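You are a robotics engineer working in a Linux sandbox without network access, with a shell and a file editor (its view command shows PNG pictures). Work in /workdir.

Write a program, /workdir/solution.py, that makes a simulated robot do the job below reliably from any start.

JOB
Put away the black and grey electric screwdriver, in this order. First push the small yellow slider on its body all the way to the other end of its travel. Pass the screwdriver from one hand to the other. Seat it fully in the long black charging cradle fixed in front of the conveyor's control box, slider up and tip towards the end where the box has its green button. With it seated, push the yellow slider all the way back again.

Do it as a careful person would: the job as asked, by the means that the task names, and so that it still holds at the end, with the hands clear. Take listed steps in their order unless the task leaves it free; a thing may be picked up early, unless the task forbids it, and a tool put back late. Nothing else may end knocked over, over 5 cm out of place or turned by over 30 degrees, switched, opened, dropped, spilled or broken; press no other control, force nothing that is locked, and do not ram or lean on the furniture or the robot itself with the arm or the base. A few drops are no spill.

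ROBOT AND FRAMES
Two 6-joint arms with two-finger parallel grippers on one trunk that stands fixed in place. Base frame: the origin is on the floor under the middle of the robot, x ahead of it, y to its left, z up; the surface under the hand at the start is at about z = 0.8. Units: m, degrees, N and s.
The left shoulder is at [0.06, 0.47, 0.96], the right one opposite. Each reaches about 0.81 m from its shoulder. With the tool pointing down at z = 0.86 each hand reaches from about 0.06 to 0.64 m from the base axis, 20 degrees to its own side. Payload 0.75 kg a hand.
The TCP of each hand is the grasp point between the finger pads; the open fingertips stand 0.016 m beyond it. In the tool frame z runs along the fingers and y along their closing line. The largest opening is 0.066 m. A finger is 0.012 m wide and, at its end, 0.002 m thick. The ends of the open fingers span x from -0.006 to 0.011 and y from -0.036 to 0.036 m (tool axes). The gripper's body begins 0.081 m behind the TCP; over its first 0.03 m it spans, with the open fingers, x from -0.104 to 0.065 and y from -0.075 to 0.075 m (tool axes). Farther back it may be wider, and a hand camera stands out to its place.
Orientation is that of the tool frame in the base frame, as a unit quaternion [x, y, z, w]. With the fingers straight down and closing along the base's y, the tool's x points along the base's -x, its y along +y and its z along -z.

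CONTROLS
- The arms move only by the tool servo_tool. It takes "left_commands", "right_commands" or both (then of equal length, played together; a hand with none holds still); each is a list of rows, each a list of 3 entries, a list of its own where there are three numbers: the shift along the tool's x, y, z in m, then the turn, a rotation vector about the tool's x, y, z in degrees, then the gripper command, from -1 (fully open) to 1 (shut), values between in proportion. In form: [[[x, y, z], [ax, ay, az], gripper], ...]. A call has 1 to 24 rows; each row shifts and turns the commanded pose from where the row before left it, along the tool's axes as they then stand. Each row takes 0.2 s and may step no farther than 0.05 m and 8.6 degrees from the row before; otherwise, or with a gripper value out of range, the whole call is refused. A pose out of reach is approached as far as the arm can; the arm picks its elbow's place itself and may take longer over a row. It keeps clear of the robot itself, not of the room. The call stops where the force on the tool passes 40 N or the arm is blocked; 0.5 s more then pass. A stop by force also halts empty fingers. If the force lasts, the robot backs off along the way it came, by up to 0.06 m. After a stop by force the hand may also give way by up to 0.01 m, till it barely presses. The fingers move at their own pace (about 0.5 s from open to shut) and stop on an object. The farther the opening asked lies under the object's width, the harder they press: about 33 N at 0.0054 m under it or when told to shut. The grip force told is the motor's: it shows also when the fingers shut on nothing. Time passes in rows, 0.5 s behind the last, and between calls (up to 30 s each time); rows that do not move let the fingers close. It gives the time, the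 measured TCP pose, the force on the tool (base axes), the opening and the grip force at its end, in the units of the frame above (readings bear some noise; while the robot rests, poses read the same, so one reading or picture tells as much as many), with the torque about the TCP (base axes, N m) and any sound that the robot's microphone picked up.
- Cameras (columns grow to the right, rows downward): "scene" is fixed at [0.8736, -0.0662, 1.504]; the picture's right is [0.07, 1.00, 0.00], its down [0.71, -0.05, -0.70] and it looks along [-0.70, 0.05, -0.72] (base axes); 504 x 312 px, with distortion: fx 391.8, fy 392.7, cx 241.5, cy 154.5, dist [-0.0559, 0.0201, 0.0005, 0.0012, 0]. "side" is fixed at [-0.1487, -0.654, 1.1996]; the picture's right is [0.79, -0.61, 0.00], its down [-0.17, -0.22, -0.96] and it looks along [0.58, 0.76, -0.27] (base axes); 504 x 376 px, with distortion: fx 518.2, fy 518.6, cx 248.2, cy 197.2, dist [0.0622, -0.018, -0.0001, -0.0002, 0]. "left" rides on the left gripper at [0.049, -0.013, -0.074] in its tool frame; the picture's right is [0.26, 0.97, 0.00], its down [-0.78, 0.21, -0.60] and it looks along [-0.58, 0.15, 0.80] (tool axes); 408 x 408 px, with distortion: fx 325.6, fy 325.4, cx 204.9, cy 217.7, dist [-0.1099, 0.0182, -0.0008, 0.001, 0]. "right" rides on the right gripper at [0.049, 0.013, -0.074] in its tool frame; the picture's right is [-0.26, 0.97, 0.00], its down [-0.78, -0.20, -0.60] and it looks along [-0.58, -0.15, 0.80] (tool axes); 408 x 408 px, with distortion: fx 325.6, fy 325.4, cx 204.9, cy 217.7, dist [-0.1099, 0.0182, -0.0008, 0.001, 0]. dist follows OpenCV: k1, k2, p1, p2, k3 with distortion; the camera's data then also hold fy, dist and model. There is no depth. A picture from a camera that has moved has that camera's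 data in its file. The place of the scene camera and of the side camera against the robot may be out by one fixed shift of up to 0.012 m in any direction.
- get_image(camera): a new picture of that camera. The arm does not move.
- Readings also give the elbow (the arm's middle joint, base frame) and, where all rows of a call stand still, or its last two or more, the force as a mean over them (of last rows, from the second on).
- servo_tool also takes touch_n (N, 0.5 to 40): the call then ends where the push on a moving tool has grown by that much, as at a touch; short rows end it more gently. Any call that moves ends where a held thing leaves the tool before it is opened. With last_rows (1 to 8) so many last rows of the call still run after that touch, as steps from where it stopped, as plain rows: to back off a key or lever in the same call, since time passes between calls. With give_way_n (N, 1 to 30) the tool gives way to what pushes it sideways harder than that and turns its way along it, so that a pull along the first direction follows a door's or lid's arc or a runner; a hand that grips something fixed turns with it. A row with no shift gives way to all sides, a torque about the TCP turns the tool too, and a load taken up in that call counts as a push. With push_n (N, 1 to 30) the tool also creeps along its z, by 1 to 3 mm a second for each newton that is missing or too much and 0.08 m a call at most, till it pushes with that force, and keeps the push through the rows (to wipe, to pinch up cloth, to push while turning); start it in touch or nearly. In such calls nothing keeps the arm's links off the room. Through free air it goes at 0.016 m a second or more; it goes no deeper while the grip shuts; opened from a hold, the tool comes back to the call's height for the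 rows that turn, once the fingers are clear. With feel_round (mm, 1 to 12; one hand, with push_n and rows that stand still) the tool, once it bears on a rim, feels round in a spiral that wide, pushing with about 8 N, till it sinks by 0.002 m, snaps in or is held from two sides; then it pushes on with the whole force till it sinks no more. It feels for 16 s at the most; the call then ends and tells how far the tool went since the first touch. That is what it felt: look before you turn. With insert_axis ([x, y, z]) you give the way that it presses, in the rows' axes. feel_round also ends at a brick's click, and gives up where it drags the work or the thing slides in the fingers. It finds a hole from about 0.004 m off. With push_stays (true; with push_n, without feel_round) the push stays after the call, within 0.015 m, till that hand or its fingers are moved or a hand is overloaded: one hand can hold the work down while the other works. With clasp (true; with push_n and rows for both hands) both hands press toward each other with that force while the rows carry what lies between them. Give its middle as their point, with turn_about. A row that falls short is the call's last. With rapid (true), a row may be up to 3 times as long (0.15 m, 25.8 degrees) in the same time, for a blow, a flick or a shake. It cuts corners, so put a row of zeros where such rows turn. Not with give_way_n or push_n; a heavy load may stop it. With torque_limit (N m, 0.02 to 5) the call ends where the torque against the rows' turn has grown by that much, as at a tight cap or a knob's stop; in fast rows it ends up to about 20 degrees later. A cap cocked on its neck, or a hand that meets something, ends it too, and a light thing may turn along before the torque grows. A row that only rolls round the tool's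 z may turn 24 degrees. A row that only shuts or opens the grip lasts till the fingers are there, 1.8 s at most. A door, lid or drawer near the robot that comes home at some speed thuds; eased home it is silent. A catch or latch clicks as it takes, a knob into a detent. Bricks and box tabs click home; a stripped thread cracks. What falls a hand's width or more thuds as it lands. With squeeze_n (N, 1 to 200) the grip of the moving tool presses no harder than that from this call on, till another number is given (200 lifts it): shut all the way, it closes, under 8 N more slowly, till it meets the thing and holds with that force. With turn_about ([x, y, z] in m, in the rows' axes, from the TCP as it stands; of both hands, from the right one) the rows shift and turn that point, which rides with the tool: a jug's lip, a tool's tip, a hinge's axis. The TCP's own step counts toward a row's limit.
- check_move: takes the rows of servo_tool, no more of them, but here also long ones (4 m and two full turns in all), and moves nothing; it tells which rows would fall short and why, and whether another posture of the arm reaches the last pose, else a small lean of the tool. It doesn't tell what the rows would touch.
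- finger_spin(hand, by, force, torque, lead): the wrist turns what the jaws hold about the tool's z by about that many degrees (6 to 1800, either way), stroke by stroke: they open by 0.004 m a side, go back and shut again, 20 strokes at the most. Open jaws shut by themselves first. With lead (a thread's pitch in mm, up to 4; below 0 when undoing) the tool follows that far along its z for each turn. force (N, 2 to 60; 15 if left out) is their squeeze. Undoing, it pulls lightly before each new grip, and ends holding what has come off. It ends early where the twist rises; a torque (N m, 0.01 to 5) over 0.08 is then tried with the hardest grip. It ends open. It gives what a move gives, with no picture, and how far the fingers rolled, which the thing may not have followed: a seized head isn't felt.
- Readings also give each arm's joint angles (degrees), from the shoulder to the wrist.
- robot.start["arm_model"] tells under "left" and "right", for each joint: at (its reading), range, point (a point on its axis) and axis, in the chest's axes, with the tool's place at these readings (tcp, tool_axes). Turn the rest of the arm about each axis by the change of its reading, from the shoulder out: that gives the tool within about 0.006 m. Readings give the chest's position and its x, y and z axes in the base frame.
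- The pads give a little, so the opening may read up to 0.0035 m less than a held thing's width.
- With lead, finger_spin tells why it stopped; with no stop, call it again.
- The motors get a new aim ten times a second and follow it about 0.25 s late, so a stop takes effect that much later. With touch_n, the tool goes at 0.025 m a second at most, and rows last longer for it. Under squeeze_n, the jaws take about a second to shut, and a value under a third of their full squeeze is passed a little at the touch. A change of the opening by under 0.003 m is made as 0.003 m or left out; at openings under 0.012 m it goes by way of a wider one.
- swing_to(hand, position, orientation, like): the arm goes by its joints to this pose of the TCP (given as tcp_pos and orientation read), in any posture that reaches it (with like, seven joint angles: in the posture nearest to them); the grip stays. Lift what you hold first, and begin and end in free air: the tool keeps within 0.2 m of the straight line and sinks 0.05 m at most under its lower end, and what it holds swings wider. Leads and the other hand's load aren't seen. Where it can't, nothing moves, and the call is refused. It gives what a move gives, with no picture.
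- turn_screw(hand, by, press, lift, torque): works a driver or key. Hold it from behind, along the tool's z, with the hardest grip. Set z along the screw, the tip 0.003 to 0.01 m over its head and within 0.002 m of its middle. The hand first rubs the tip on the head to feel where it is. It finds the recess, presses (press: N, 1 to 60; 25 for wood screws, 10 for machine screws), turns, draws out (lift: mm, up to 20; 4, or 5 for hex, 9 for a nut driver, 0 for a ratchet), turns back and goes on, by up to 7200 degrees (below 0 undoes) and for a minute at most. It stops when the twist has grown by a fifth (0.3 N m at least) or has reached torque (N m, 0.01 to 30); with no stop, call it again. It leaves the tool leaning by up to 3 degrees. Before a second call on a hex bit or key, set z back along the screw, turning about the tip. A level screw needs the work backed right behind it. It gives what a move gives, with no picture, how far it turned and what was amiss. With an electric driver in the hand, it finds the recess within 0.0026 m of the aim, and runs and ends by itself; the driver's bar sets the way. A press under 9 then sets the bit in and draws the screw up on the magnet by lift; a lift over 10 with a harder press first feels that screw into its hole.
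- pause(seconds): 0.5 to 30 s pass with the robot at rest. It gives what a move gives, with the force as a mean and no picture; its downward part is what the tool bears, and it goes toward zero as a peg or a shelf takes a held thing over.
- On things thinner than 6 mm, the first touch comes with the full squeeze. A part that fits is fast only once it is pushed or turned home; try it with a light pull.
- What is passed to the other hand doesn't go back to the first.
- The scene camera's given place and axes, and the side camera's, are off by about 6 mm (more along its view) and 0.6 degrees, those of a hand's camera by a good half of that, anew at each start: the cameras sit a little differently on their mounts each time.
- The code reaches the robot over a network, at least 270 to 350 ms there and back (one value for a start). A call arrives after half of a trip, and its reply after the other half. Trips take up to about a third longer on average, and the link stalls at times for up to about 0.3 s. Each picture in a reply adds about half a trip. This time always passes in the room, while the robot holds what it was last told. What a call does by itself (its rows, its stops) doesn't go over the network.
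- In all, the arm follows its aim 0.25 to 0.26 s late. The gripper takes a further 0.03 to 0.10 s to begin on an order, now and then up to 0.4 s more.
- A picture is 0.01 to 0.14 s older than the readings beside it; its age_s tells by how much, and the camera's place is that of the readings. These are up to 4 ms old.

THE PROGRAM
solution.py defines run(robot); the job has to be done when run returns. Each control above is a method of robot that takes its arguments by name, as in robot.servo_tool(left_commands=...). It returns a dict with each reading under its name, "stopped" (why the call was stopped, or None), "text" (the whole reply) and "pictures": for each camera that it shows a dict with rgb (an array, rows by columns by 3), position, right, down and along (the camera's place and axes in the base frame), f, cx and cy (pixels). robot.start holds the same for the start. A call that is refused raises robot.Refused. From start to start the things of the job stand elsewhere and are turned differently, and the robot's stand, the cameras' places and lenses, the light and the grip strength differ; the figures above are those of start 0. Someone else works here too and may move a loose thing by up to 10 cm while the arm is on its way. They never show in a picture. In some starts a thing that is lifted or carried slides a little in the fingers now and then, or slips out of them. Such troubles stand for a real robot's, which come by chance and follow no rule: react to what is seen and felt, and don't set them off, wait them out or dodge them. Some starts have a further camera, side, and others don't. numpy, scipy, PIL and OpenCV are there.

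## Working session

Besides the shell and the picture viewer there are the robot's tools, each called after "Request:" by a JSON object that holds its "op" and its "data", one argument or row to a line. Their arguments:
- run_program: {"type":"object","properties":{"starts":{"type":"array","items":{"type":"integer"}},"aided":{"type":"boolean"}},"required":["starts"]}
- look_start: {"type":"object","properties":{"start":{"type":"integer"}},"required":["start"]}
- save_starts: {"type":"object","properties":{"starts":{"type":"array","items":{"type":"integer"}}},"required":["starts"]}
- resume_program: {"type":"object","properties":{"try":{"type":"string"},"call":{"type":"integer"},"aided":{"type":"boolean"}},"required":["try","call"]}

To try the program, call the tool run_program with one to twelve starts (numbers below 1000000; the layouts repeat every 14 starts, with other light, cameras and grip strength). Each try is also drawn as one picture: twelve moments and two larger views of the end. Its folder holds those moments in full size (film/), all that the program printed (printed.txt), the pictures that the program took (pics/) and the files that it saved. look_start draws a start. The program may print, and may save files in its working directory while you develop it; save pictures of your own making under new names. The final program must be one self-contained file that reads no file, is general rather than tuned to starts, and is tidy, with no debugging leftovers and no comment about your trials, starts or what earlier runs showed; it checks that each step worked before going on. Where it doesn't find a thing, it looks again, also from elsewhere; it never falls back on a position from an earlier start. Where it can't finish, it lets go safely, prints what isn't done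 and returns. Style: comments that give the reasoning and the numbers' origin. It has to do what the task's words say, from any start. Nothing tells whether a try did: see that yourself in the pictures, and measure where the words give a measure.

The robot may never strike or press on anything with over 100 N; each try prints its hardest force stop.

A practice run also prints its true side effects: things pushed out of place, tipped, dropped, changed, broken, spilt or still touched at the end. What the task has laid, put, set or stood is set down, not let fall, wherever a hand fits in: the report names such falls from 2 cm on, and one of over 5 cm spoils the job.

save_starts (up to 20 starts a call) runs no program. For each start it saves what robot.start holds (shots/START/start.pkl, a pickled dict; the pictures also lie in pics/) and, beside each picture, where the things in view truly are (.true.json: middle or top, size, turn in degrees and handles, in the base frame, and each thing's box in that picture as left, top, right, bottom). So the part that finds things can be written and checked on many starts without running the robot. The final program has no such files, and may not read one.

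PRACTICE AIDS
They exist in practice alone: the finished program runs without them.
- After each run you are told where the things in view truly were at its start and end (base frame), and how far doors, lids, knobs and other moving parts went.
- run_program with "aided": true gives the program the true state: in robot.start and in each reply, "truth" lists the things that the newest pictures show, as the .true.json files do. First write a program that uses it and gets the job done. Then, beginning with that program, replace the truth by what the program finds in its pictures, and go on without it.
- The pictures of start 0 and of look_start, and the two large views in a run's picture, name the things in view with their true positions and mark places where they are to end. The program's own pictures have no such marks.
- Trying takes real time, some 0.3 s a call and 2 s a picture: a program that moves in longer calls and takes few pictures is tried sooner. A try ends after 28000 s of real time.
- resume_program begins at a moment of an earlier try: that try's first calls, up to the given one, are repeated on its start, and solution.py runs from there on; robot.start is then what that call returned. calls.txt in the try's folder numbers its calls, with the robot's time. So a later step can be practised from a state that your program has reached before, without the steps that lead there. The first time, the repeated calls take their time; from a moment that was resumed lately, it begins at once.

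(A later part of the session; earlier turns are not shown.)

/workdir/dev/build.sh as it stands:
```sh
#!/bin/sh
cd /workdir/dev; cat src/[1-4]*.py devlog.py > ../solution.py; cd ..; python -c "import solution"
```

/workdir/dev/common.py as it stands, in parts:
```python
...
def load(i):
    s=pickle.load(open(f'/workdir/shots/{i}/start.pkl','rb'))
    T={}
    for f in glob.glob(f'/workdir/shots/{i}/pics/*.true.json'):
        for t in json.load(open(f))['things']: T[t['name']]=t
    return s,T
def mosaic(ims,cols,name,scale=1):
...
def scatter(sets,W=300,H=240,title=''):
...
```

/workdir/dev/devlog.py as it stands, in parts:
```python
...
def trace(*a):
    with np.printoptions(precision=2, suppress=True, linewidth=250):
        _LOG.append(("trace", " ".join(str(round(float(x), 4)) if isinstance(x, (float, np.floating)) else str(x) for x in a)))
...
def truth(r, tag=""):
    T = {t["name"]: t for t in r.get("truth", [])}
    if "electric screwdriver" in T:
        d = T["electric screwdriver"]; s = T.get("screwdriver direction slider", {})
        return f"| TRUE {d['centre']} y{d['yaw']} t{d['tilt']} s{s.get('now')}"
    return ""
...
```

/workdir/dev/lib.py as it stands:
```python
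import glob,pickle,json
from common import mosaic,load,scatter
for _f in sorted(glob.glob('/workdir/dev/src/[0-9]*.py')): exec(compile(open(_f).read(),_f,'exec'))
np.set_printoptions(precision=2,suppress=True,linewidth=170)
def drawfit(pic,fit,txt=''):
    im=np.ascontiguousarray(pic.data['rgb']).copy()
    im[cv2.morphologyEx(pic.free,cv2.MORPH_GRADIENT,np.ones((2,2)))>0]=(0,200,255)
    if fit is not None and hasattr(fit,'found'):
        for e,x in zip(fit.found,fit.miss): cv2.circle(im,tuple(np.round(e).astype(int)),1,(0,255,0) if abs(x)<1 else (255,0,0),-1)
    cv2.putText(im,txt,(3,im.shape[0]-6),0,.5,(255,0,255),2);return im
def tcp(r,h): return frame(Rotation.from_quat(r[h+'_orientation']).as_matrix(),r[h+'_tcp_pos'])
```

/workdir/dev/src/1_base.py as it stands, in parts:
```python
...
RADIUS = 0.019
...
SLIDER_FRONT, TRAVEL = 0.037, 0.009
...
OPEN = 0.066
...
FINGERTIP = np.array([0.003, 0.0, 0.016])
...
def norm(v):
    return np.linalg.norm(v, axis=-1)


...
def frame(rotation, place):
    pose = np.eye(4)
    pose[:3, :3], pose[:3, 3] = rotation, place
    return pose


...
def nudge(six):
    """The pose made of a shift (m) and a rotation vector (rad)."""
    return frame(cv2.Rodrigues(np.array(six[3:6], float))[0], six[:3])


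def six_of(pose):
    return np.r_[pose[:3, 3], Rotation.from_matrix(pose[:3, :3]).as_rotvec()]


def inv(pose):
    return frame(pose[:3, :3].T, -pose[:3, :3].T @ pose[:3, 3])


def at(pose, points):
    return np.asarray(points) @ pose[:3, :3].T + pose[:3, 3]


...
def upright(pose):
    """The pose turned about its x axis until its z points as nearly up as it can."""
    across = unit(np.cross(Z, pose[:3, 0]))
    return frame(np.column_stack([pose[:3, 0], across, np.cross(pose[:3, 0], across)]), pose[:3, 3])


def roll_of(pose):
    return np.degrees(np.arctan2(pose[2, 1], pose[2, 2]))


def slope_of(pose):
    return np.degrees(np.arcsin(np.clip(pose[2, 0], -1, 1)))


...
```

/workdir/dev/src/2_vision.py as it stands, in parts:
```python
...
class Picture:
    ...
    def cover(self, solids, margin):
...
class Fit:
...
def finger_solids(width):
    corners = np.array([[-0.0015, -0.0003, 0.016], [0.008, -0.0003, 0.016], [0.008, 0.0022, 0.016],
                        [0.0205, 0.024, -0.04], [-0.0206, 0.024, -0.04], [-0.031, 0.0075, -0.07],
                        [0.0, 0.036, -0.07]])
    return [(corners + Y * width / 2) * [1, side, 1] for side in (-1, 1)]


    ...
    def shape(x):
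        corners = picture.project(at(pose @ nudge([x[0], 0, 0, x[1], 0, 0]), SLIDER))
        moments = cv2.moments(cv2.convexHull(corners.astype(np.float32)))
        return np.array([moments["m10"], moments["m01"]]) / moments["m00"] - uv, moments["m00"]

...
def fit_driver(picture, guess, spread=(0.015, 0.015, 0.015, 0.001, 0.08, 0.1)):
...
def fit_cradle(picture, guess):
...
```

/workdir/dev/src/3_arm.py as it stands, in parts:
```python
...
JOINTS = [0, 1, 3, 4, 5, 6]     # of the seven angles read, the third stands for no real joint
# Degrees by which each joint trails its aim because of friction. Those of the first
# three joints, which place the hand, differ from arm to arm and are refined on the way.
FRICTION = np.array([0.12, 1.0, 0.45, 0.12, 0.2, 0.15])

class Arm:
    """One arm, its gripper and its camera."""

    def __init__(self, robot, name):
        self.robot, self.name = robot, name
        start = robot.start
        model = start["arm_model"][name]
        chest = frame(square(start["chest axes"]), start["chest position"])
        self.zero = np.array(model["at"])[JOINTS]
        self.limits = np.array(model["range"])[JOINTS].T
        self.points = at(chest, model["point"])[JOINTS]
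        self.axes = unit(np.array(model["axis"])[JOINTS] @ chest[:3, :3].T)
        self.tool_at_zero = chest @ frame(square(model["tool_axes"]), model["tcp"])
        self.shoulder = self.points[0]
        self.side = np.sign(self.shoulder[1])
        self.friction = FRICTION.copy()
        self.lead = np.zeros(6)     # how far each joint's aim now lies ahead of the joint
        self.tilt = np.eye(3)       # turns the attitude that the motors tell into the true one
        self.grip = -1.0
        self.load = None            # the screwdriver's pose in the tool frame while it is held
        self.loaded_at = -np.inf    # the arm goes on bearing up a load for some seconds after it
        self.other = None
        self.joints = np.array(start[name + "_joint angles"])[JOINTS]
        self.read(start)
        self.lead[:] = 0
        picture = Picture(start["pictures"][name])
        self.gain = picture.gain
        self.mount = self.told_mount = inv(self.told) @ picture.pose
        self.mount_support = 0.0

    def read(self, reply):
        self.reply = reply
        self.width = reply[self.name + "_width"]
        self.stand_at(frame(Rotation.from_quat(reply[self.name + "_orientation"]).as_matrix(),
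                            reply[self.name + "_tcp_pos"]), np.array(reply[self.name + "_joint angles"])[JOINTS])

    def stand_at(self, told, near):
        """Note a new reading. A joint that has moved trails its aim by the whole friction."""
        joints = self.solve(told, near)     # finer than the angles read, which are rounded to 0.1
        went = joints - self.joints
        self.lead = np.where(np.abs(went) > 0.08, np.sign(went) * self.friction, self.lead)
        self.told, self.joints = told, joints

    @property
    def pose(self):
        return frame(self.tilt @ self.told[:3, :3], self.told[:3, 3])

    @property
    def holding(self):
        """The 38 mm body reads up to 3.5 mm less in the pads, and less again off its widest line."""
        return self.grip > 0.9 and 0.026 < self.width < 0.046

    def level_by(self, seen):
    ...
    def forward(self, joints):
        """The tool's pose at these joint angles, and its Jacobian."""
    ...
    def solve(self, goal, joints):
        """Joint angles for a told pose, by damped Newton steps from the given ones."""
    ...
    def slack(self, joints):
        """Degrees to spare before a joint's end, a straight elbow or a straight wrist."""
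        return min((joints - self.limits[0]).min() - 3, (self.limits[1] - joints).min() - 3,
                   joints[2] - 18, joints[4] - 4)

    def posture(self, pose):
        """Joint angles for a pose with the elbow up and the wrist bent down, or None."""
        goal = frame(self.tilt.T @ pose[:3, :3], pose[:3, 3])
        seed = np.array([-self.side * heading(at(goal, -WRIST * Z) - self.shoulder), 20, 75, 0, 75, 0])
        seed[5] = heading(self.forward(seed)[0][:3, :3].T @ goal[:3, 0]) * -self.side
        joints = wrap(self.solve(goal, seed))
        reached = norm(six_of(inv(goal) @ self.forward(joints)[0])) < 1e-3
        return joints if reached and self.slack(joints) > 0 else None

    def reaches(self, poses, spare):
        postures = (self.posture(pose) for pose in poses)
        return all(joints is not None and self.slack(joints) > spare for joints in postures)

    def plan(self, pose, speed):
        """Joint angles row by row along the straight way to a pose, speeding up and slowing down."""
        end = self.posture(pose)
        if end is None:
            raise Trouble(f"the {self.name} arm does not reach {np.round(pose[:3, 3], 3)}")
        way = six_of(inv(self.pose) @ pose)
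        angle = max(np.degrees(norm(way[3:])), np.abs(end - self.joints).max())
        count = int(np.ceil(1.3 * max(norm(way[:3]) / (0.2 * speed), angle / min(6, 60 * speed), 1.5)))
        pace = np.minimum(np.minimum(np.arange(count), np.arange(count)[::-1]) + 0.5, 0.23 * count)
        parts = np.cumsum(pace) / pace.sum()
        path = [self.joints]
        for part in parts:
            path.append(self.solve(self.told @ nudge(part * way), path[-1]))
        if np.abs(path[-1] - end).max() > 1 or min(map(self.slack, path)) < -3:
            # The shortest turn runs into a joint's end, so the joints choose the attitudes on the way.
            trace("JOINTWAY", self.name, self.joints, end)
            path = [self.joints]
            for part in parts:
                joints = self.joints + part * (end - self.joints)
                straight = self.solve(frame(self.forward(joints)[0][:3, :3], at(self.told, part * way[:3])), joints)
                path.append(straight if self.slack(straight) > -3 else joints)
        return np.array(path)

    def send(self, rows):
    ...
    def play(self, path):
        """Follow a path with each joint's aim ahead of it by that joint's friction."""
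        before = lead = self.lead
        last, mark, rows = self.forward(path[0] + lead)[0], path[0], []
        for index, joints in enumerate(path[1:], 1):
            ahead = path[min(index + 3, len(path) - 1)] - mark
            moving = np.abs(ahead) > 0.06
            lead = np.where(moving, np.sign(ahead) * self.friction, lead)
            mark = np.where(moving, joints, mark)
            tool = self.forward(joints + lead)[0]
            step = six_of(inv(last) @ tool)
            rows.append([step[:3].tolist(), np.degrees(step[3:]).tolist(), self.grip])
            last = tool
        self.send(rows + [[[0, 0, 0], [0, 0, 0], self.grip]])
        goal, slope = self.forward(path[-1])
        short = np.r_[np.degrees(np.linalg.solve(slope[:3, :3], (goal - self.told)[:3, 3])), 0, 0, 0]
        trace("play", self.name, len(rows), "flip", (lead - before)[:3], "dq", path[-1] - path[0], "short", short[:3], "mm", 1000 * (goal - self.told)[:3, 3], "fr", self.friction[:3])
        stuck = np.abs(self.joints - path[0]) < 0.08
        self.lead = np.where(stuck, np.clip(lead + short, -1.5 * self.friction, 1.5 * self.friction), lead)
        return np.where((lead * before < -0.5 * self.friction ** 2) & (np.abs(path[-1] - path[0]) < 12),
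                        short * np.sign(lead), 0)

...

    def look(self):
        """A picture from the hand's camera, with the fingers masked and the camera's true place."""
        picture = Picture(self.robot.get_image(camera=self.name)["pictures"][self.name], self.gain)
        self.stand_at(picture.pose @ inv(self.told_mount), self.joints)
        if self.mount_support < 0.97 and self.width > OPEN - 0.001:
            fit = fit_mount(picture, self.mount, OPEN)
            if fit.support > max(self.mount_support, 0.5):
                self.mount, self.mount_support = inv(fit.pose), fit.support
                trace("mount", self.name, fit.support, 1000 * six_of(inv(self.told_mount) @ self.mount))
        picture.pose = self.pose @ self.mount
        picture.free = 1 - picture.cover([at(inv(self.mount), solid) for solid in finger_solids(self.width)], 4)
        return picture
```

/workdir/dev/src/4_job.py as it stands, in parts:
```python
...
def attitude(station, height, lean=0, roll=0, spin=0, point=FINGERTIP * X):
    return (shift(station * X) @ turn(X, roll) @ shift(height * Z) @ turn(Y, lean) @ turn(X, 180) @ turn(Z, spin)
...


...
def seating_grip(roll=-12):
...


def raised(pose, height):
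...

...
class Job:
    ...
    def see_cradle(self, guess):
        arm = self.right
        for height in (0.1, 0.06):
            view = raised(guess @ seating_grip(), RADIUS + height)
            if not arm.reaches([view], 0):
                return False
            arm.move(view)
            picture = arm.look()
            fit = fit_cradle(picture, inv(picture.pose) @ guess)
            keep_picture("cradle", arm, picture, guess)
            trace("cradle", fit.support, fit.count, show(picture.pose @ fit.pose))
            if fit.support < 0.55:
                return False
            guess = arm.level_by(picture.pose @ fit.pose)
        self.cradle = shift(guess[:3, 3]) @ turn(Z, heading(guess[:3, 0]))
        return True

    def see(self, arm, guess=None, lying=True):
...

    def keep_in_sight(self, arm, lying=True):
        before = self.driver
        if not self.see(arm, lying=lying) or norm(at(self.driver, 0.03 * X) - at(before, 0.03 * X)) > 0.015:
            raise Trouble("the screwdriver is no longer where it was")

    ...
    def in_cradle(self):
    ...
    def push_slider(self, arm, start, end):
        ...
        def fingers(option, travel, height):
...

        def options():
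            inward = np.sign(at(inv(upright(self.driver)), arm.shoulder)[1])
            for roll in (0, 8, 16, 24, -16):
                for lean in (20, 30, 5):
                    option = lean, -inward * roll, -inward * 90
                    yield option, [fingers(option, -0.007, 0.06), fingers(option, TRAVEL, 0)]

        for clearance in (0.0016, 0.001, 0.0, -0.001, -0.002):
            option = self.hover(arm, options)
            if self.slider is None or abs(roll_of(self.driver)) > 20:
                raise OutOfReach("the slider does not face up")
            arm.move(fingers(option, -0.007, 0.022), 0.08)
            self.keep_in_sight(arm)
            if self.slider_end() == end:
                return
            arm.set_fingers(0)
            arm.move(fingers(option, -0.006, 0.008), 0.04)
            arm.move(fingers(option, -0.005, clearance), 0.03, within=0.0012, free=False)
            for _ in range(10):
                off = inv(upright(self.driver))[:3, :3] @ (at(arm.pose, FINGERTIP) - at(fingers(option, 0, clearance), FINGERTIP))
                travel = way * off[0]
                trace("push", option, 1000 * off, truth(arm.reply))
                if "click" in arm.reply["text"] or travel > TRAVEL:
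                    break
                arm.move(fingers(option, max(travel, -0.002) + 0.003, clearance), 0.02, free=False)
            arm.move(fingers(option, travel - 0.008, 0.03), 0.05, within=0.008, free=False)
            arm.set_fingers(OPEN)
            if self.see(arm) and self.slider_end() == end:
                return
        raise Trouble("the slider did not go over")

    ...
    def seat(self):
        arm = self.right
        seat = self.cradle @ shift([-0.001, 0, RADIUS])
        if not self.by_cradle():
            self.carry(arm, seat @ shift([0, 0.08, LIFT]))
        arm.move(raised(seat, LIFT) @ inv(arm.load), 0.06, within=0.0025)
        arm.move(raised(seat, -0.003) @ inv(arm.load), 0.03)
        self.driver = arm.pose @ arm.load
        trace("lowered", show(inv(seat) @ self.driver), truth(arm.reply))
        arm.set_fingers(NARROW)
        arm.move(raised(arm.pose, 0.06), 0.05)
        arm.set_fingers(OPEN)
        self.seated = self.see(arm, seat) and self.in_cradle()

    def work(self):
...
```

```bash
cd /workdir; cut -c1-200 runs/008_start6/trace.txt; echo; tail -22 runs/008_start2/trace.txt | cut -c1-200; cd dev; cat > calls.py <<'EOF'
from lib import *
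import sys
st,log=pickle.load(open(f'../runs/{sys.argv[1]}/log.pkl','rb'));log=[e for e in log if e[0]!='trace']
for i,e in enumerate(log,1):
    if int(sys.argv[2])<=i<=int(sys.argv[3]) and e[0]=='servo_tool':
        h=list(e[1])[0].split('_')[0];q=e[2];print(i,h,len(e[1][h+'_commands']),q['time'],q[h+'_tcp_pos'],q[h+'_wrist_force'],q[h+'_width'],q[h+'_joint angles'])
EOF
python calls.py 008_start6 0 13;python calls.py 008_start2 20 40
```

```text
1 play left 12 flip [-0.12 -1.    0.45] dq [-35.88 -33.31  51.91   0.06 -19.19 -35.88] short [-0.17  0.62 -0.16] mm [ 1.4  0.2 -2. ] fr [0.12 1.   0.45]
4 mount left 1.0 [ 0.13  1.25  1.89 -1.82  0.28 -5.48]
5 mount right 0.9545 [-0.32 -0.5   0.94 -1.99  1.94  2.48]
5 hints [(0.88, array([ 0.56, -0.05,  0.81])), (0.55, array([ 0.57, -0.05,  0.81]))]
6 play right 11 flip [-0.12  1.   -0.45] dq [-10.21  29.41 -31.13  -0.11   1.18 -50.48] short [ 0.   -0.29 -0.16] mm [0.35 0.3  3.5 ] fr [0.12 1.   0.45]
7 mount right 1.0 [-0.43 -0.57  1.05 -2.5   3.13  3.3 ]
7 peer [ 0.56 -0.05  0.81] 0.7297
8 STOPPED stopped in row 21 (right hand): the force on the tool passed its limit at 40 N (the readings are from after the stop); the commanded pose is now the measured one
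8 TROUBLE stopped in row 21 (right hand): the force on the tool passed its limit at 40 N (the readings are from after the stop); the commanded pose is now the measured one | TRUE [0.359, -0.042, 0.819
13 | TRUE [0.359, -0.042, 0.819] y-106.0 t0 s0.0

12 cradle 0.9583 92 (510.7 -94.2 804.5 h91.4 s0.4 r-0.7)
12 JOINTWAY right [ 32.28  31.47  80.26  19.37  45.87 106.58] [ 27.96 -16.69 119.24  -4.47  77.56  28.84]
13 play right 20 flip [-0.27  0.    0.  ] dq [ -2.57 -48.43  37.69 -23.8   33.39 -76.12] short [-0.2  -1.77  0.11] mm [-1.29 -1.82  7.59] fr [0.13 1.02 0.47]
17 hints [(0.85, array([0.34, 0.3 , 0.8 ])), (0.68, array([0.37, 0.31, 0.8 ])), (0.3, array([ 0.53, -0.08,  0.82]))]
18 play left 7 flip [ 0.   2.  -0.9] dq [  6.38   9.4   -3.23   0.    -6.11 -25.12] short [ 0.25 -0.78  0.28] mm [-2.04 -0.28  2.7 ] fr [0.12 1.   0.45]
19 mount left 1.0 [-1.72 -2.22  3.89 -0.62 -0.45 -3.24]
19 peer [0.34 0.3  0.8 ] 0.7591
20 see left OK 0.89 141 0.84 slider 0.0369 (363.5 310.4 812.4 h105.8 s-0.6 r0.8) tip [ 13.77  44.42 138.74] | TRUE [0.362, 0.305, 0.819] y-73.0 t0 s0.0
21 play left 12 flip [-0.24  0.    0.73] dq [-23.96   1.54  14.34  25.16 -21.06   8.08] short [-0.18  0.09 -0.05] mm [ 0.57  0.87 -0.21] fr [0.12 0.77 0.37]
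22 see left OK 0.82 151 0.84 slider 0.0369 (361.9 305.2 813.2 h105.9 s0.5 r0.7) tip [56.46 -2.67 77.56] | TRUE [0.362, 0.305, 0.819] y-73.0 t0 s0.0
23 play left 4 flip [0.24 0.   0.73] dq [ 1.83  4.91  2.8   2.04 -7.25 -1.98] short [-0.12 -0.11 -0.47] mm [3.58 0.07 2.6 ] fr [0.12 0.77 0.37]
24 see left OK 0.67 117 0.72 slider 0.0367 (362.9 304.0 814.9 h105.3 s-0.9 r-0.4) tip [52.    4.44 37.98] | TRUE [0.362, 0.305, 0.819] y-73.0 t0 s0.0
26 play left 3 flip [-0.17  0.    0.  ] dq [-0.54  2.    0.55  2.84 -2.88 -4.38] short [ 0.05 -0.02  0.3 ] mm [-2.15  0.08 -1.11] fr [0.08 0.77 0.23]
27 play left 2 flip [0. 0. 0.] dq [-0.03  1.28  0.37  1.17 -0.71 -0.94] short [ 0.11  0.62 -0.05] mm [-1.04 -0.42 -3.09] fr [0.07 0.77 0.23]
28 play left 2 flip [0.14 0.   0.  ] dq [ 0.44  0.47 -0.01 -0.74 -0.35  0.77] short [ 0.11  0.55 -0.03] mm [-1.07 -0.42 -2.82] fr [0.07 0.77 0.23]
29 play left 2 flip [0. 0. 0.] dq [ 0.04  0.56 -0.01  0.17  0.03 -0.86] short [ 0.07  0.56 -0.02] mm [-1.07 -0.21 -2.91] fr [0.07 0.77 0.23]
30 play left 2 flip [ 0.   -0.38  0.  ] dq [-0.    0.6  -0.04  0.13  0.09  0.08] short [ 0.07  0.59 -0.03] mm [-1.08 -0.21 -3.01] fr [0.07 0.77 0.23]
31 play left 2 flip [ 0.   -0.38 -0.38] dq [ 0.06  0.63 -0.09 -0.05  0.11  0.06] short [ 0.05  0.57 -0.  ] mm [-1.18 -0.11 -3.01] fr [0.07 0.77 0.23]
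31 push (20, np.float64(-0.0), np.float64(-90.0)) [ 4.72 -1.18  3.03] | TRUE [0.362, 0.305, 0.819] y-73.0 t0 s0.0
32 STOPPED stopped in row 4 (left hand): the force on the tool passed its limit at 40 N (the readings are from after the stop); the commanded pose is now the measured one
32 TROUBLE stopped in row 4 (left hand): the force on the tool passed its limit at 40 N (the readings are from after the stop); the commanded pose is now the measured one | TRUE [0.362, 0.305, 0.819] 
37 | TRUE [0.362, 0.305, 0.819] y-74.0 t0 s0.0001
1 left 13 3.4 [0.2986, 0.3598, 1.002] [11.9, -6.0, 4.4] 0.0659 [24.3, -16.8, 0.0, 118.9, 0.6, 78.1, 24.2]
6 right 12 9.3 [0.4673, -0.1234, 0.9665] [-23.1, -19.2, -7.4] 0.0659 [40.5, 39.4, 0.0, 48.3, -0.3, 92.7, 0.4]
8 right 24 15.0 [0.5377, -0.067, 0.9398] [-21.5, -13.3, -7.0] 0.0659 [34.2, 53.2, 0.0, 30.9, 19.3, 81.9, 82.4]
21 left 13 34.3 [0.3514, 0.3662, 0.906] [2.1, -1.0, 7.2] 0.0661 [6.9, -5.2, 0.0, 130.1, 26.0, 51.0, 6.9]
23 left 5 36.9 [0.3461, 0.3597, 0.8672] [2.3, 0.9, 7.6] 0.0661 [8.8, -0.2, 0.0, 133.5, 28.3, 43.5, 4.8]
25 left 2 39.1 [0.3454, 0.359, 0.8665] [-2.6, 1.1, 4.8] 0.0 [9.0, -0.1, 0.0, 133.5, 28.3, 43.5, 4.9]
26 left 4 40.9 [0.3526, 0.3589, 0.857] [2.6, -0.6, 7.2] 0.0 [8.6, 1.8, 0.0, 133.9, 30.9, 40.2, 0.4]
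27 left 3 42.3 [0.3518, 0.3585, 0.8527] [-2.7, 0.4, 14.8] 0.0 [8.2, 2.5, 0.0, 134.3, 32.6, 39.7, -1.0]
28 left 3 43.8 [0.3519, 0.3586, 0.8524] [-5.5, 6.2, 22.1] 0.0 [8.5, 2.5, 0.0, 134.3, 31.9, 39.5, 0.4]
29 left 3 45.4 [0.3519, 0.3584, 0.8525] [-2.7, 5.7, 25.8] 0.0 [8.5, 2.5, 0.0, 134.2, 31.9, 39.5, -0.5]
30 left 3 46.8 [0.3519, 0.3584, 0.8526] [-4.4, 4.8, 24.9] 0.0 [8.5, 2.5, 0.0, 134.2, 31.9, 39.5, -0.3]
31 left 3 48.3 [0.352, 0.3583, 0.8526] [-15.1, 8.7, 25.1] 0.0 [8.5, 2.6, 0.0, 134.0, 31.8, 39.8, -0.2]
32 left 4 49.9 [0.3537, 0.3534, 0.8545] [-0.1, -5.1, 2.8] 0.0084 [9.0, 2.6, 0.0, 133.8, 32.7, 39.7, -0.2]
```

```bash
cd /workdir/dev; cat > v1.py <<'EOF'
from lib import *
import sys
def pics(run):
    for tag,name,data,gain,pose,mount,width,guess,murky in pickle.load(open(f'../runs/{run}/pics.pkl','rb')):
        pic=Picture(data,gain);pic.pose=pose;pic.free=1-pic.cover([at(inv(mount),s) for s in finger_solids(width)],4);pic.mount=mount;pic.width=width;pic.name=name
        if isinstance(murky,np.ndarray): pic.murky=murky
        yield tag,pic,guess
def one(tag,pic,guess):
    if 'cradle' in tag:
        f=fit_cradle(pic,inv(pic.pose)@guess);return drawfit(pic,f,f'{tag} {f.support:.2f} {f.count}')
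    f=fit_driver(pic,inv(pic.pose)@guess)
    return drawfit(pic,f,f'{tag[:8]} {f.support:.2f} {f.count} {f.likeness:.2f} {1000*(f.slider or 0):.1f}')
if __name__=='__main__':
  import re
  ims=[]
  for a in sys.argv[1:]:
    run,_,rg=a.partition(':');rs=[[int(x) for x in r.split('-')] for r in rg.split(',')] if rg else [[0,9999]]
    for tag,pic,guess in pics(run):
        n=int(re.match(r'\d+',tag)[0])
        if any(r[0]<=n<=r[-1] for r in rs): ims.append(one(tag,pic,guess))
  mosaic(ims,6 if len(ims)>8 else min(4,len(ims)),'a.png',.7 if len(ims)>8 else 1)
EOF
python -c "
from v1 import *
ims=[one(*p) for p in pics('008_start2')][-2:]
st,log=pickle.load(open(f'../runs/008_start2/log.pkl','rb'))
P=[e[2]['pictures']['left']['rgb'] for e in log if e[0]=='get_image' and e[1]['camera']=='left']
mosaic(ims+P[-1:],3,'a.png',1.4)
"
```

```text
(no output)
```

View /workdir/view/a.png

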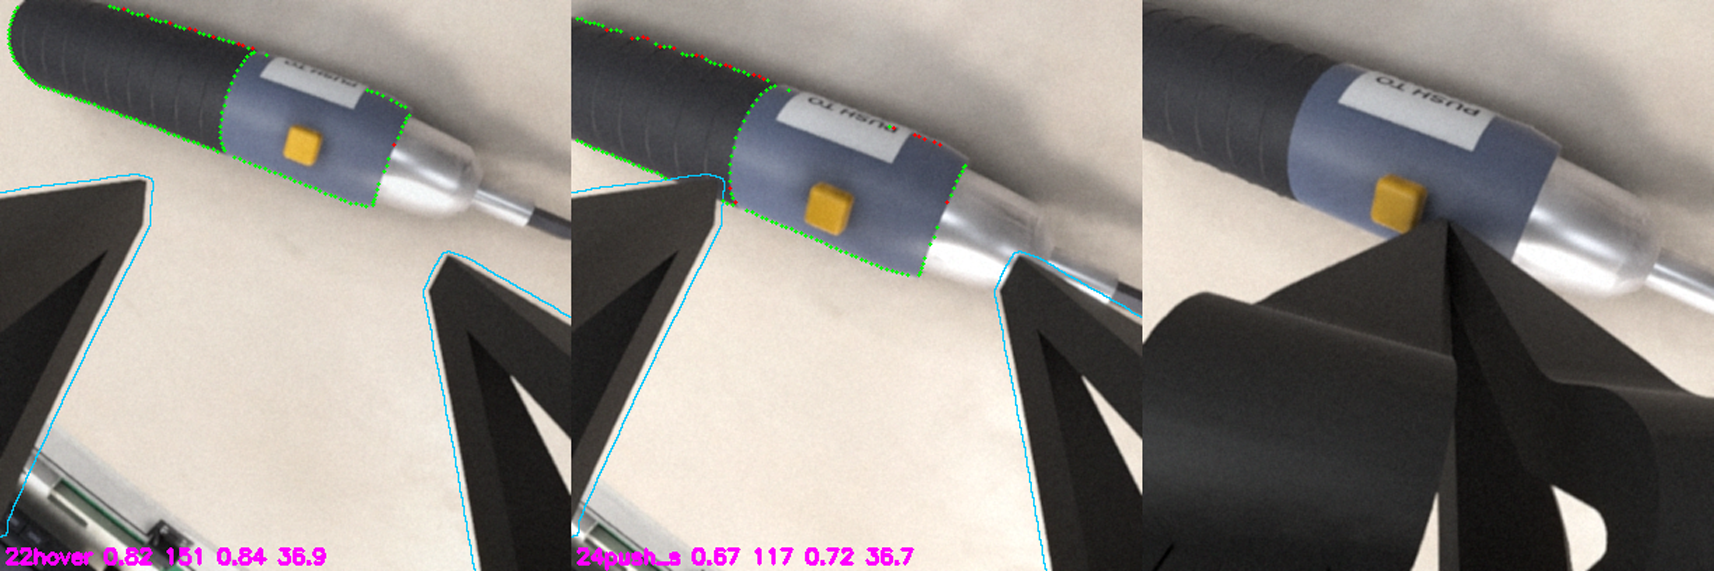

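```bash
cd /workdir/dev; python -c "
from v1 import *
tag,p,g=list(pics('008_start2'))[-1]
st,log=pickle.load(open(f'../runs/008_start2/log.pkl','rb'))
P=[e[2]['pictures']['left'] for e in log if e[0]=='get_image' and e[1]['camera']=='left']
M0=inv(tcp(st,'left'))@Picture(st['pictures']['left']).pose
for d,w in zip(P[-4:],(.066,.066,.066,0.0)):
  pic=Picture(d,p.gain);T=pic.pose@inv(M0);pic.pose=T@p.mount;pic.free=1-pic.cover([at(inv(p.mount),s) for s in finger_solids(w)],4)
  f=fit_driver(pic,inv(pic.pose)@g);D=pic.pose@f.pose;print(f.support,f.slider,1000*D[:3,3],slope_of(D),roll_of(D),'tip',1000*at(inv(D)@T,FINGERTIP),1000*at(T,FINGERTIP))
"; cd ..; grep -E "push|see|mount" runs/008_start1/trace.txt | cut -c1-170 | sed 's/np.float64//g'
```

```text
0.8924050632911392 0.03694156234973354 [363.48 310.38 812.42] -0.621787600097639 0.8396073939429881 tip [ 13.77  44.43 138.75] [318.53 313.53 951.64]
0.8054054054054054 0.0368720680540679 [360.86 303.94 814.06] -0.11560585782477709 1.5192755847832633 tip [56.43 -2.72 77.47] [349.97 359.68 891.32]
0.6511627906976745 0.03674558923373789 [361.59 303.49 815.03] -1.0950365192059426 1.1338935007045954 tip [51.98  4.43 37.97] [344.18 353.37 852.08]
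0.6196319018404908 0.035992585322728046 [361.84 303.27 816.09] -0.7065239573096028 1.5434987963430689 tip [48.09 -3.4  23.41] [352.68 350.93 838.8 ]
4 mount left 1.0 [-0.5   0.71  4.63 -3.07  1.61  2.89]
5 mount right 1.0 [ 1.54  0.17 -1.09 -2.04  1.65 -4.62]
20 see left OK 0.88 143 0.89 slider 0.0369 (429.2 159.1 811.9 h110.3 s1.2 r-1.2) tip [ 16.69  30.99 129.48] | TRUE [0.423, 0.151, 0.819] y-65.0 t0 s0.0
22 see left OK 0.78 126 0.83 slider 0.0372 (418.6 153.2 809.9 h110.1 s1.3 r-0.4) tip [ 53.47 -10.79  83.37] | TRUE [0.423, 0.151, 0.819] y-65.0 t0 s0.0
24 see left OK 0.76 130 0.77 slider 0.0375 (418.3 150.4 814.1 h109.8 s-0.2 r0.2) tip [52.97 -3.12 38.5 ] | TRUE [0.423, 0.151, 0.819] y-65.0 t0 s0.0
27 push (20, (-0.0), (-90.0)) [5.81 0.5  0.2 ] | TRUE [0.423, 0.151, 0.819] y-65.0 t0 s0.0
28 push (20, (-0.0), (-90.0)) [-1.1  -2.02  0.11] | TRUE [0.423, 0.15, 0.819] y-65.0 t0 s0.0001
29 push (20, (-0.0), (-90.0)) [-2.37 -1.76  0.17] | TRUE [0.423, 0.15, 0.819] y-65.0 t0 s0.0015
30 push (20, (-0.0), (-90.0)) [-6.53  0.36  0.08] | TRUE [0.423, 0.15, 0.819] y-65.0 t0 s0.0089
33 see left OK 0.77 146 0.81 slider 0.0275 (420.6 149.2 812.4 h109.1 s-1.7 r-0.2) tip [43.56  3.95 52.17] | TRUE [0.423, 0.15, 0.819] y-65.0 t0 s0.009
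36 see left OK 0.99 137 0.5 slider 0.0269 (418.5 151.8 814.2 h109.8 s2.4 r0.1) tip [11.51 -1.23 48.55] | TRUE [0.423, 0.15, 0.819] y-65.0 t0 s0.009
38 see left OK 0.89 149 0.38 slider 0.0269 (419.1 150.1 815.3 h109.8 s-0.2 r0.4) tip [ 9.63 -0.51 13.62] | TRUE [0.423, 0.15, 0.819] y-65.0 t0 s0.009
44 see left OK 0.63 77 0.21 slider 0.0308 (419.1 144.8 816.2 h109.3 s-0.6 r0.2) tip [14.65 -0.12 -9.63] | TRUE [0.423, 0.148, 0.82] y-65.0 t0 s0.009
47 see left OK 0.63 76 0.18 slider 0.0281 (419.3 144.6 844.2 h108.8 s-1.1 r-0.4) tip [13.32  0.19 -9.19] | TRUE [0.423, 0.146, 0.848] y-66.0 t1 s0.009
49 see left OK 0.65 101 0.17 slider 0.0279 (363.3 0.7 847.8 h91.5 s-0.2 r-1.4) tip [13.04  0.19 -9.25] | TRUE [0.366, -0.001, 0.854] y-84.0 t0 s0.009
52 see right OK 0.93 137 0.34 slider None (364.9 -4.0 855.6 h97.8 s0.5 r-1.3) tip [-69.13   6.15  24.8 ] | TRUE [0.366, -0.002, 0.854] y-84.0 t0 s0.009
56 see right OK 0.92 160 0.3 slider None (366.2 -4.5 855.5 h97.5 s0.6 r-1.3) tip [-65.79  -0.23  -8.88] | TRUE [0.366, -0.003, 0.854] y-84.0 t0 s0.009
59 see right OK 0.82 190 0.39 slider None (366.5 -3.6 854.9 h97.6 s0.4 r-1.3) tip [-20.39  -1.36  -8.6 ] | TRUE [0.366, -0.003, 0.854] y-84.0 t0 s0.009
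61 see right OK 0.77 147 0.35 slider None (366.0 -3.9 854.6 h97.5 s0.6 r-1.3) tip [-20.4   -2.06  -8.55] | TRUE [0.365, -0.003, 0.853] y-84.0 t0 s0.009
65 see right OK 0.87 164 0.47 slider None (364.4 -5.0 849.1 h97.5 s-0.2 r-0.8) tip [-20.34  -2.06  -8.59] | TRUE [0.363, -0.004, 0.848] y-84.0 t1 s0.009
67 see right OK 0.85 161 0.47 slider None (435.9 -104.5 857.7 h91.8 s0.1 r0.6) tip [-20.29  -2.06  -8.76] | TRUE [0.435, -0.103, 0.856] y-89.0 t2 s0.009
74 see right OK 0.8 64 0.6 slider 0.0311 (520.2 -96.5 811.2 h91.2 s0.3 r-5.6) tip [-24.51  -6.53  70.73] | TRUE [0.517, -0.1, 0.831] y-90.0 t0 s0.009
76 see right OK 0.58 56 0.67 slider 0.0278 (518.1 -98.4 829.8 h92.5 s-0.1 r0.4) tip [15.47 -4.51 68.27] | TRUE [0.517, -0.1, 0.831] y-90.0 t0 s0.009
78 see right OK 0.73 75 0.64 slider 0.0277 (518.1 -98.6 831.0 h92.1 s-0.4 r0.6) tip [14.56 -0.29 40.47] | TRUE [0.517, -0.1, 0.831] y-90.0 t0 s0.009
85 push (20, (-0.0), (-90.0)) [-5.26 -1.21  1.41] | TRUE [0.517, -0.1, 0.831] y-90.0 t0 s0.009
86 push (20, (-0.0), (-90.0)) [-2.17 -2.06  1.57] | TRUE [0.517, -0.1, 0.831] y-90.0 t0 s0.009
87 push (20, (-0.0), (-90.0)) [-1.15 -2.23  1.48] | TRUE [0.517, -0.1, 0.831] y-90.0 t0 s0.009
88 push (20, (-0.0), (-90.0)) [ 0.01 -2.38  1.52] | TRUE [0.517, -0.1, 0.831] y-90.0 t0 s0.0087
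89 push (20, (-0.0), (-90.0)) [ 1.03 -1.99  1.63] | TRUE [0.517, -0.1, 0.831] y-90.0 t0 s0.0079
90 push (20, (-0.0), (-90.0)) [ 5.24 -1.15  1.55] | TRUE [0.517, -0.099, 0.831] y-90.0 t0 s0.0045
91 push (20, (-0.0), (-90.0)) [9.08 0.11 1.79] | TRUE [0.517, -0.099, 0.831] y-90.0 t0 s0.0
95 see right OK 0.74 75 0.65 slider 0.037 (518.0 -97.0 831.1 h92.1 s-0.5 r0.8) tip [18.83  3.03 48.64] | TRUE [0.517, -0.099, 0.831] y-90.0 t0 s0.0
```

```bash
cd /workdir/dev; cat > fr.py <<'EOF'
from lib import *
import sys
class Rb: pass
def series(run):
    st,log=pickle.load(open(f'../runs/{run}/log.pkl','rb'));rb=Rb();rb.start=st
    for h in('left','right'):
        A=Arm(rb,h);cmd=A.told.copy();out=[];tl=-99
        for e in log:
            if e[0]!='servo_tool' or h+'_commands' not in e[1]: continue
            for s,r,g in e[1][h+'_commands']: cmd=cmd@nudge(np.r_[s,np.radians(r)])
            q0=A.joints.copy();A.read(e[2])
            if e[2]['stopped']: break
            if .03<A.width<.04: tl=e[2]['time']
            J=A.forward(A.joints)[1]
            lead=A.solve(cmd,A.joints)-A.joints
            tau=J.T@np.r_[e[2][h+'_wrist_force'],e[2][h+'_torque']]
            reach=norm((at(A.told,-.15*Z)-A.shoulder)[:2])
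            if e[2]['time']>tl+15: out.append(np.r_[A.joints,A.joints-q0,lead,tau,reach])
        yield h,np.array(out)
if __name__=='__main__':
  ims=[]
  for run in sys.argv[1:]:
    for h,o in series(run):
        for j in(0,1,2):
            up=o[:,6+j]>.3;dn=o[:,6+j]<-.3
            ims.append(scatter([(o[up,24],o[up,12+j]),(o[:0,0],o[:0,0]),(o[dn,24],o[dn,12+j])],title=f'{h[0]}{j}'))
  mosaic(ims,6,'a.png')
EOF
python fr.py 007_start0 007_start3 007_start6 008_start1 008_start4
```

```text
(no output)
```

View /workdir/view/a.png

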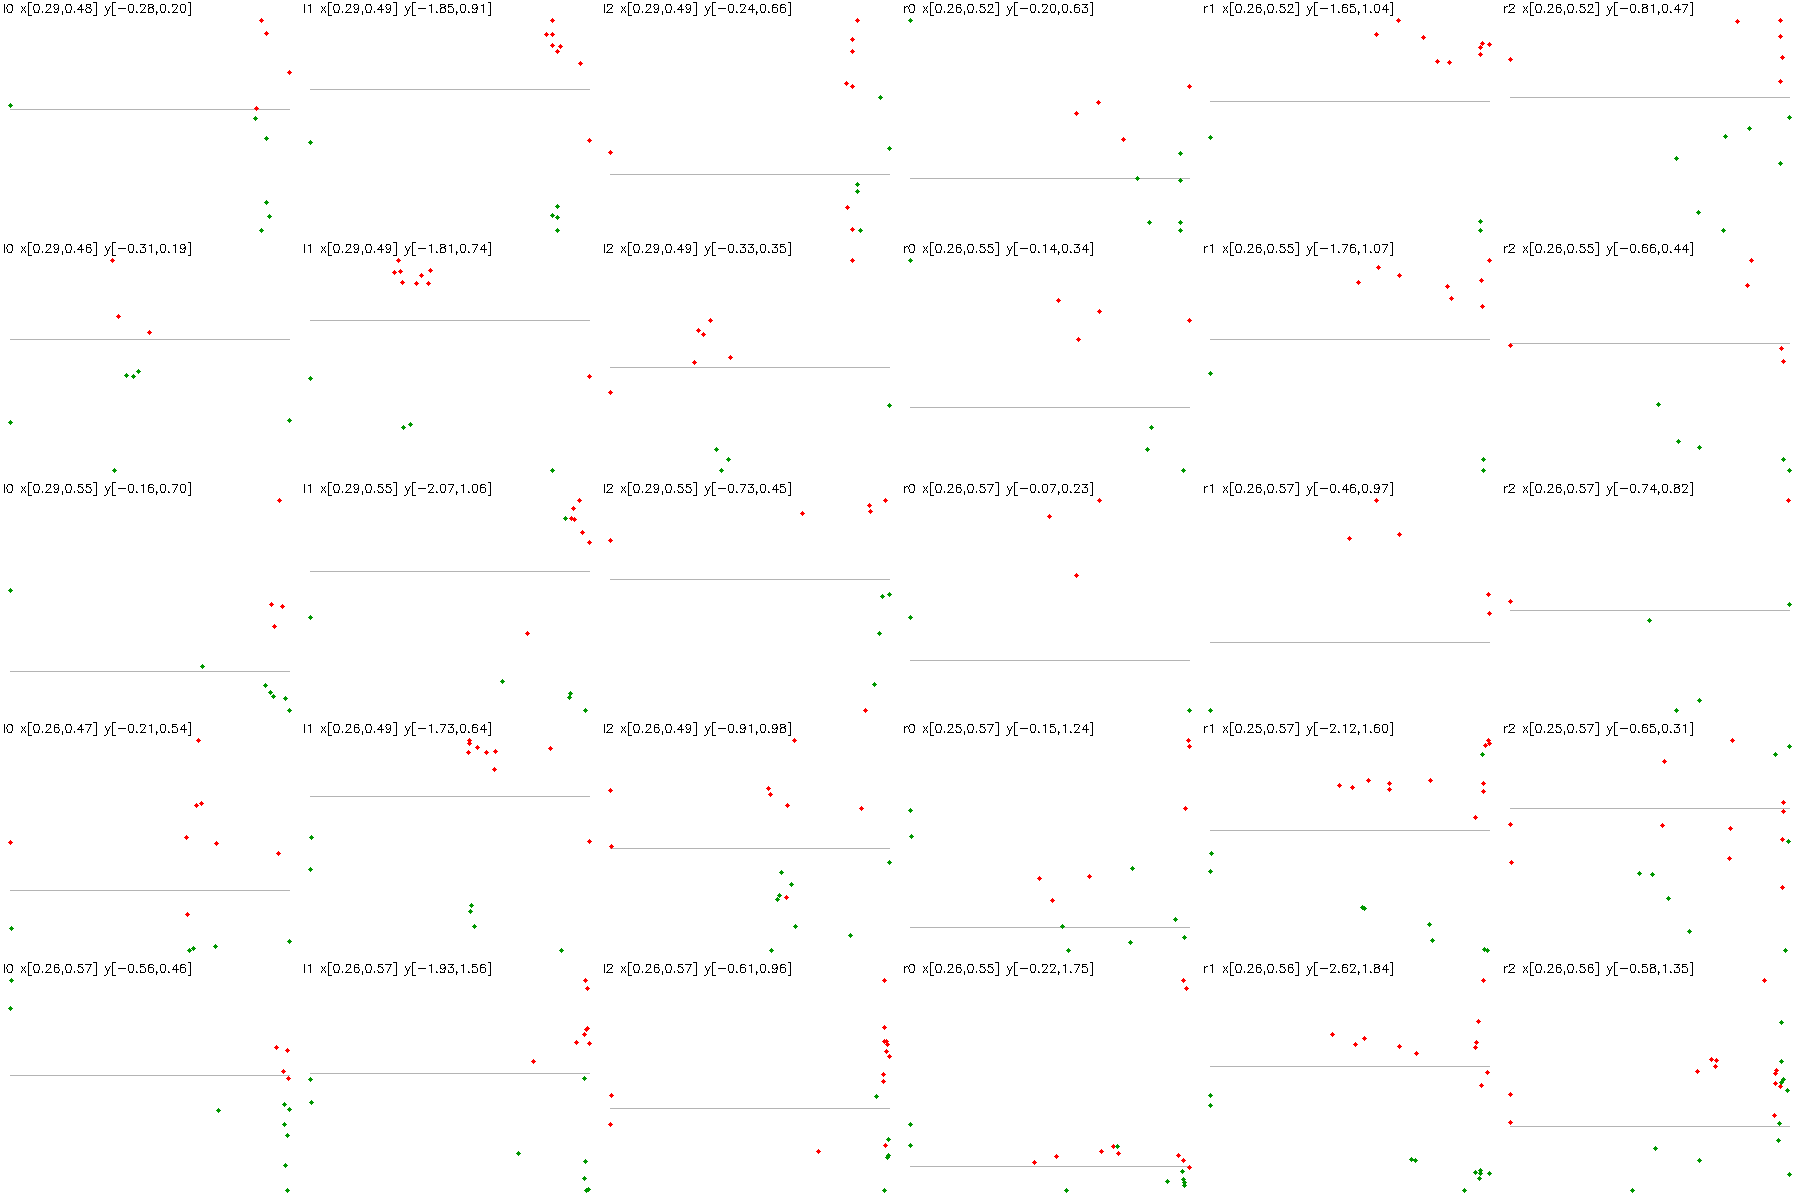

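```bash
cd /workdir/dev; python -c "
from fr import *
from scipy.optimize import least_squares
O=np.vstack([o for r in '007_start0 007_start3 007_start6 008_start1 008_start2 008_start4 006_start0 005_start3'.split() for h,o in series(r) if len(o)])
for j in range(6):
  for sg in(1,-1):
    o=O[sg*O[:,6+j]>1.5];y=o[:,12+j]
    for nm,F in(('const',[]),('sin',[np.sin(np.radians(o[:,1]))]),('reach',[o[:,24]])):
      if j not in(1,2) and F: continue
      A=np.column_stack([np.ones(len(o))]+F);r=least_squares(lambda c:A@c-y,np.zeros(A.shape[1]),loss='soft_l1',f_scale=.1)
      print(j,sg,len(o),nm,r.x,round(np.median(abs(r.fun)),3))
"
```

```text
0 1 28 const [0.16] 0.064
0 -1 41 const [-0.01] 0.159
1 1 63 const [0.62] 0.132
1 1 63 sin [ 0.63 -0.03] 0.143
1 1 63 reach [0.57 0.1 ] 0.128
1 -1 43 const [-1.37] 0.541
1 -1 43 sin [-0.99 -1.51] 0.119
1 -1 43 reach [ 0.79 -5.14] 0.155
2 1 68 const [0.3] 0.202
2 1 68 sin [0.18 0.37] 0.15
2 1 68 reach [-0.24  1.22] 0.146
2 -1 41 const [-0.38] 0.236
2 -1 41 sin [-0.55  0.42] 0.226
2 -1 41 reach [-0.89  1.14] 0.215
3 1 39 const [-0.05] 0.379
3 -1 37 const [-0.17] 0.396
4 1 40 const [0.22] 0.309
4 -1 80 const [-0.36] 0.164
5 1 55 const [0.23] 0.281
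5 -1 57 const [-0.12] 0.28
```

```bash
cd /workdir/dev; python - <<'EOF'
p='src/3_arm.py';s=open(p).read()
a=s.index('# Degrees by which');b=s.index('class Arm:')
s=s[:a]+'''

def trail(joints, way):
    """Degrees by which each joint trails its aim while it moves the given way.

    Measured on the arms as aim less reading. It is the gears' friction, which at the
    shoulder grows with the arm's weight on it, that is with the sine of its angle.
    """
    out = np.sin(np.radians(joints[1]))
    return np.where(way > 0, [0.12, 0.62, 0.2 + 0.4 * out, 0.12, 0.2, 0.15],
                    [-0.12, -1.0 - 1.5 * out, -0.55 + 0.4 * out, -0.12, -0.3, -0.15])


'''+s[b:]
s=s.replace("        self.friction = FRICTION.copy()\n","").replace("        self.loaded_at = -np.inf    # the arm goes on bearing up a load for some seconds after it\n","")
s=s.replace("np.sign(went) * self.friction, self.lead)","trail(joints, went), self.lead)")
s=s.replace("np.sign(ahead) * self.friction, lead)","trail(joints, ahead), lead)")
s=s.replace("joints[2] - 18","joints[2] - 34")
s=s.replace("""        goal = frame(self.tilt.T @ pose[:3, :3], pose[:3, 3])
""","""        goal = self.as_told(pose)
""").replace("way = six_of(inv(self.pose) @ pose)","way = six_of(inv(self.told) @ self.as_told(pose))")
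s=s.replace('''    @property
    def holding''','''    def as_told(self, pose):
        return frame(self.tilt.T @ pose[:3, :3], pose[:3, 3])

    @property
    def holding''')
s=s.replace("before = lead = self.lead","lead = self.lead")
s=s.replace("min(map(self.slack, path)) < -3","min(map(self.slack, path)) < -10").replace("self.slack(straight) > -3","self.slack(straight) > -10")
a=s.index('        goal, slope = self.forward(path[-1])');b=s.index('    def look(')
s=s[:a]+'''        trace("play", self.name, len(rows), "dq", path[-1] - path[0], "short", (path[-1] - self.joints)[:3], "mm", 1000 * (self.forward(path[-1])[0] - self.told)[:3, 3], self.reply[self.name + "_wrist_force"], round(self.joints[2]))
        stuck = np.abs(self.joints - path[0]) < 0.08
        wound = np.clip(lead + path[-1] - self.joints, trail(self.joints, -1), trail(self.joints, 1))
        self.lead = np.where(stuck, wound, lead)

    def move(self, pose, speed=0.15, within=np.inf):
        """Go to a pose, and correct what is left until it is `within` that distance.

        A correction that does not move the hand only presses it on something, so it is the last.
        """
        self.play(self.plan(pose, speed))
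        for _ in range(4):
            before = self.pose
            if norm((pose - before)[:3, 3]) < within:
                break
            self.play(self.plan(pose, 0.03))
            if norm((self.pose - before)[:3, 3]) < 0.3 * norm((pose - before)[:3, 3]):
                break

    def set_fingers(self, width):
        self.grip, self.load = float(1 - 2 * width / OPEN), None
        self.send([[[0, 0, 0], [0, 0, 0], self.grip]] * 2)

'''+s[b:]
open(p,'w').write(s)

p='src/4_job.py';s=open(p).read()
s=s.replace('''            view = raised(guess @ seating_grip(), RADIUS + height)
            if not arm.reaches([view], 0):
                return False
''','''            views = (guess @ attitude(-0.027, RADIUS + height, -28, roll) for roll in (-12, -18, -24, -30))
            view = next((view for view in views if arm.reaches([view], 12)), None)
            if view is None:
                return False
''')
a=s.index("            arm.move(fingers(option, -0.006, 0.008), 0.04)");b=s.index("            arm.move(fingers(option, travel - 0.008")
s=s[:a]+'''            arm.move(fingers(option, -0.006, 0.008), 0.04)
            arm.move(fingers(option, -0.005, clearance), 0.03)
            trace(self.peek(arm))
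            for step in range(10):
                off = inv(upright(self.driver))[:3, :3] @ (at(arm.pose, FINGERTIP) - at(fingers(option, 0, 0), FINGERTIP))
                travel = way * off[0]
                trace("push", np.array(option), 1000 * off, truth(arm.reply))
                if "click" in arm.reply["text"] or travel > TRAVEL:
                    break
                if step == 1:
                    clearance = max(clearance, off[2])
                arm.move(fingers(option, max(travel, -0.004) + 0.003, clearance), 0.02)
'''+s[b:]
s=s.replace(", free=False","").replace("(0.0016, 0.001, 0.0, -0.001, -0.002)","(0.002, 0.001, 0.0, -0.001, -0.002)")
s=s.replace('''    def keep_in_sight(''','''    def peek(self, arm):
        keep = self.driver, self.slider
        self.see(arm, lying=False)
        self.driver, self.slider = keep

    def keep_in_sight(''')
s=s.replace("        self.seated = self.see(arm, seat) and self.in_cradle()\n","        self.driver = seat\n        self.peek(arm)\n")
open(p,'w').write(s)
EOF
./build.sh
cat > tr.sh <<'EOF'
#!/bin/sh
# tr.sh run pattern
grep -E "$2" /workdir/runs/$1/trace.txt | sed 's/np.float64//g' | cut -c1-${3:-170}
EOF
chmod +x tr.sh
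```

```text
(no output)
```

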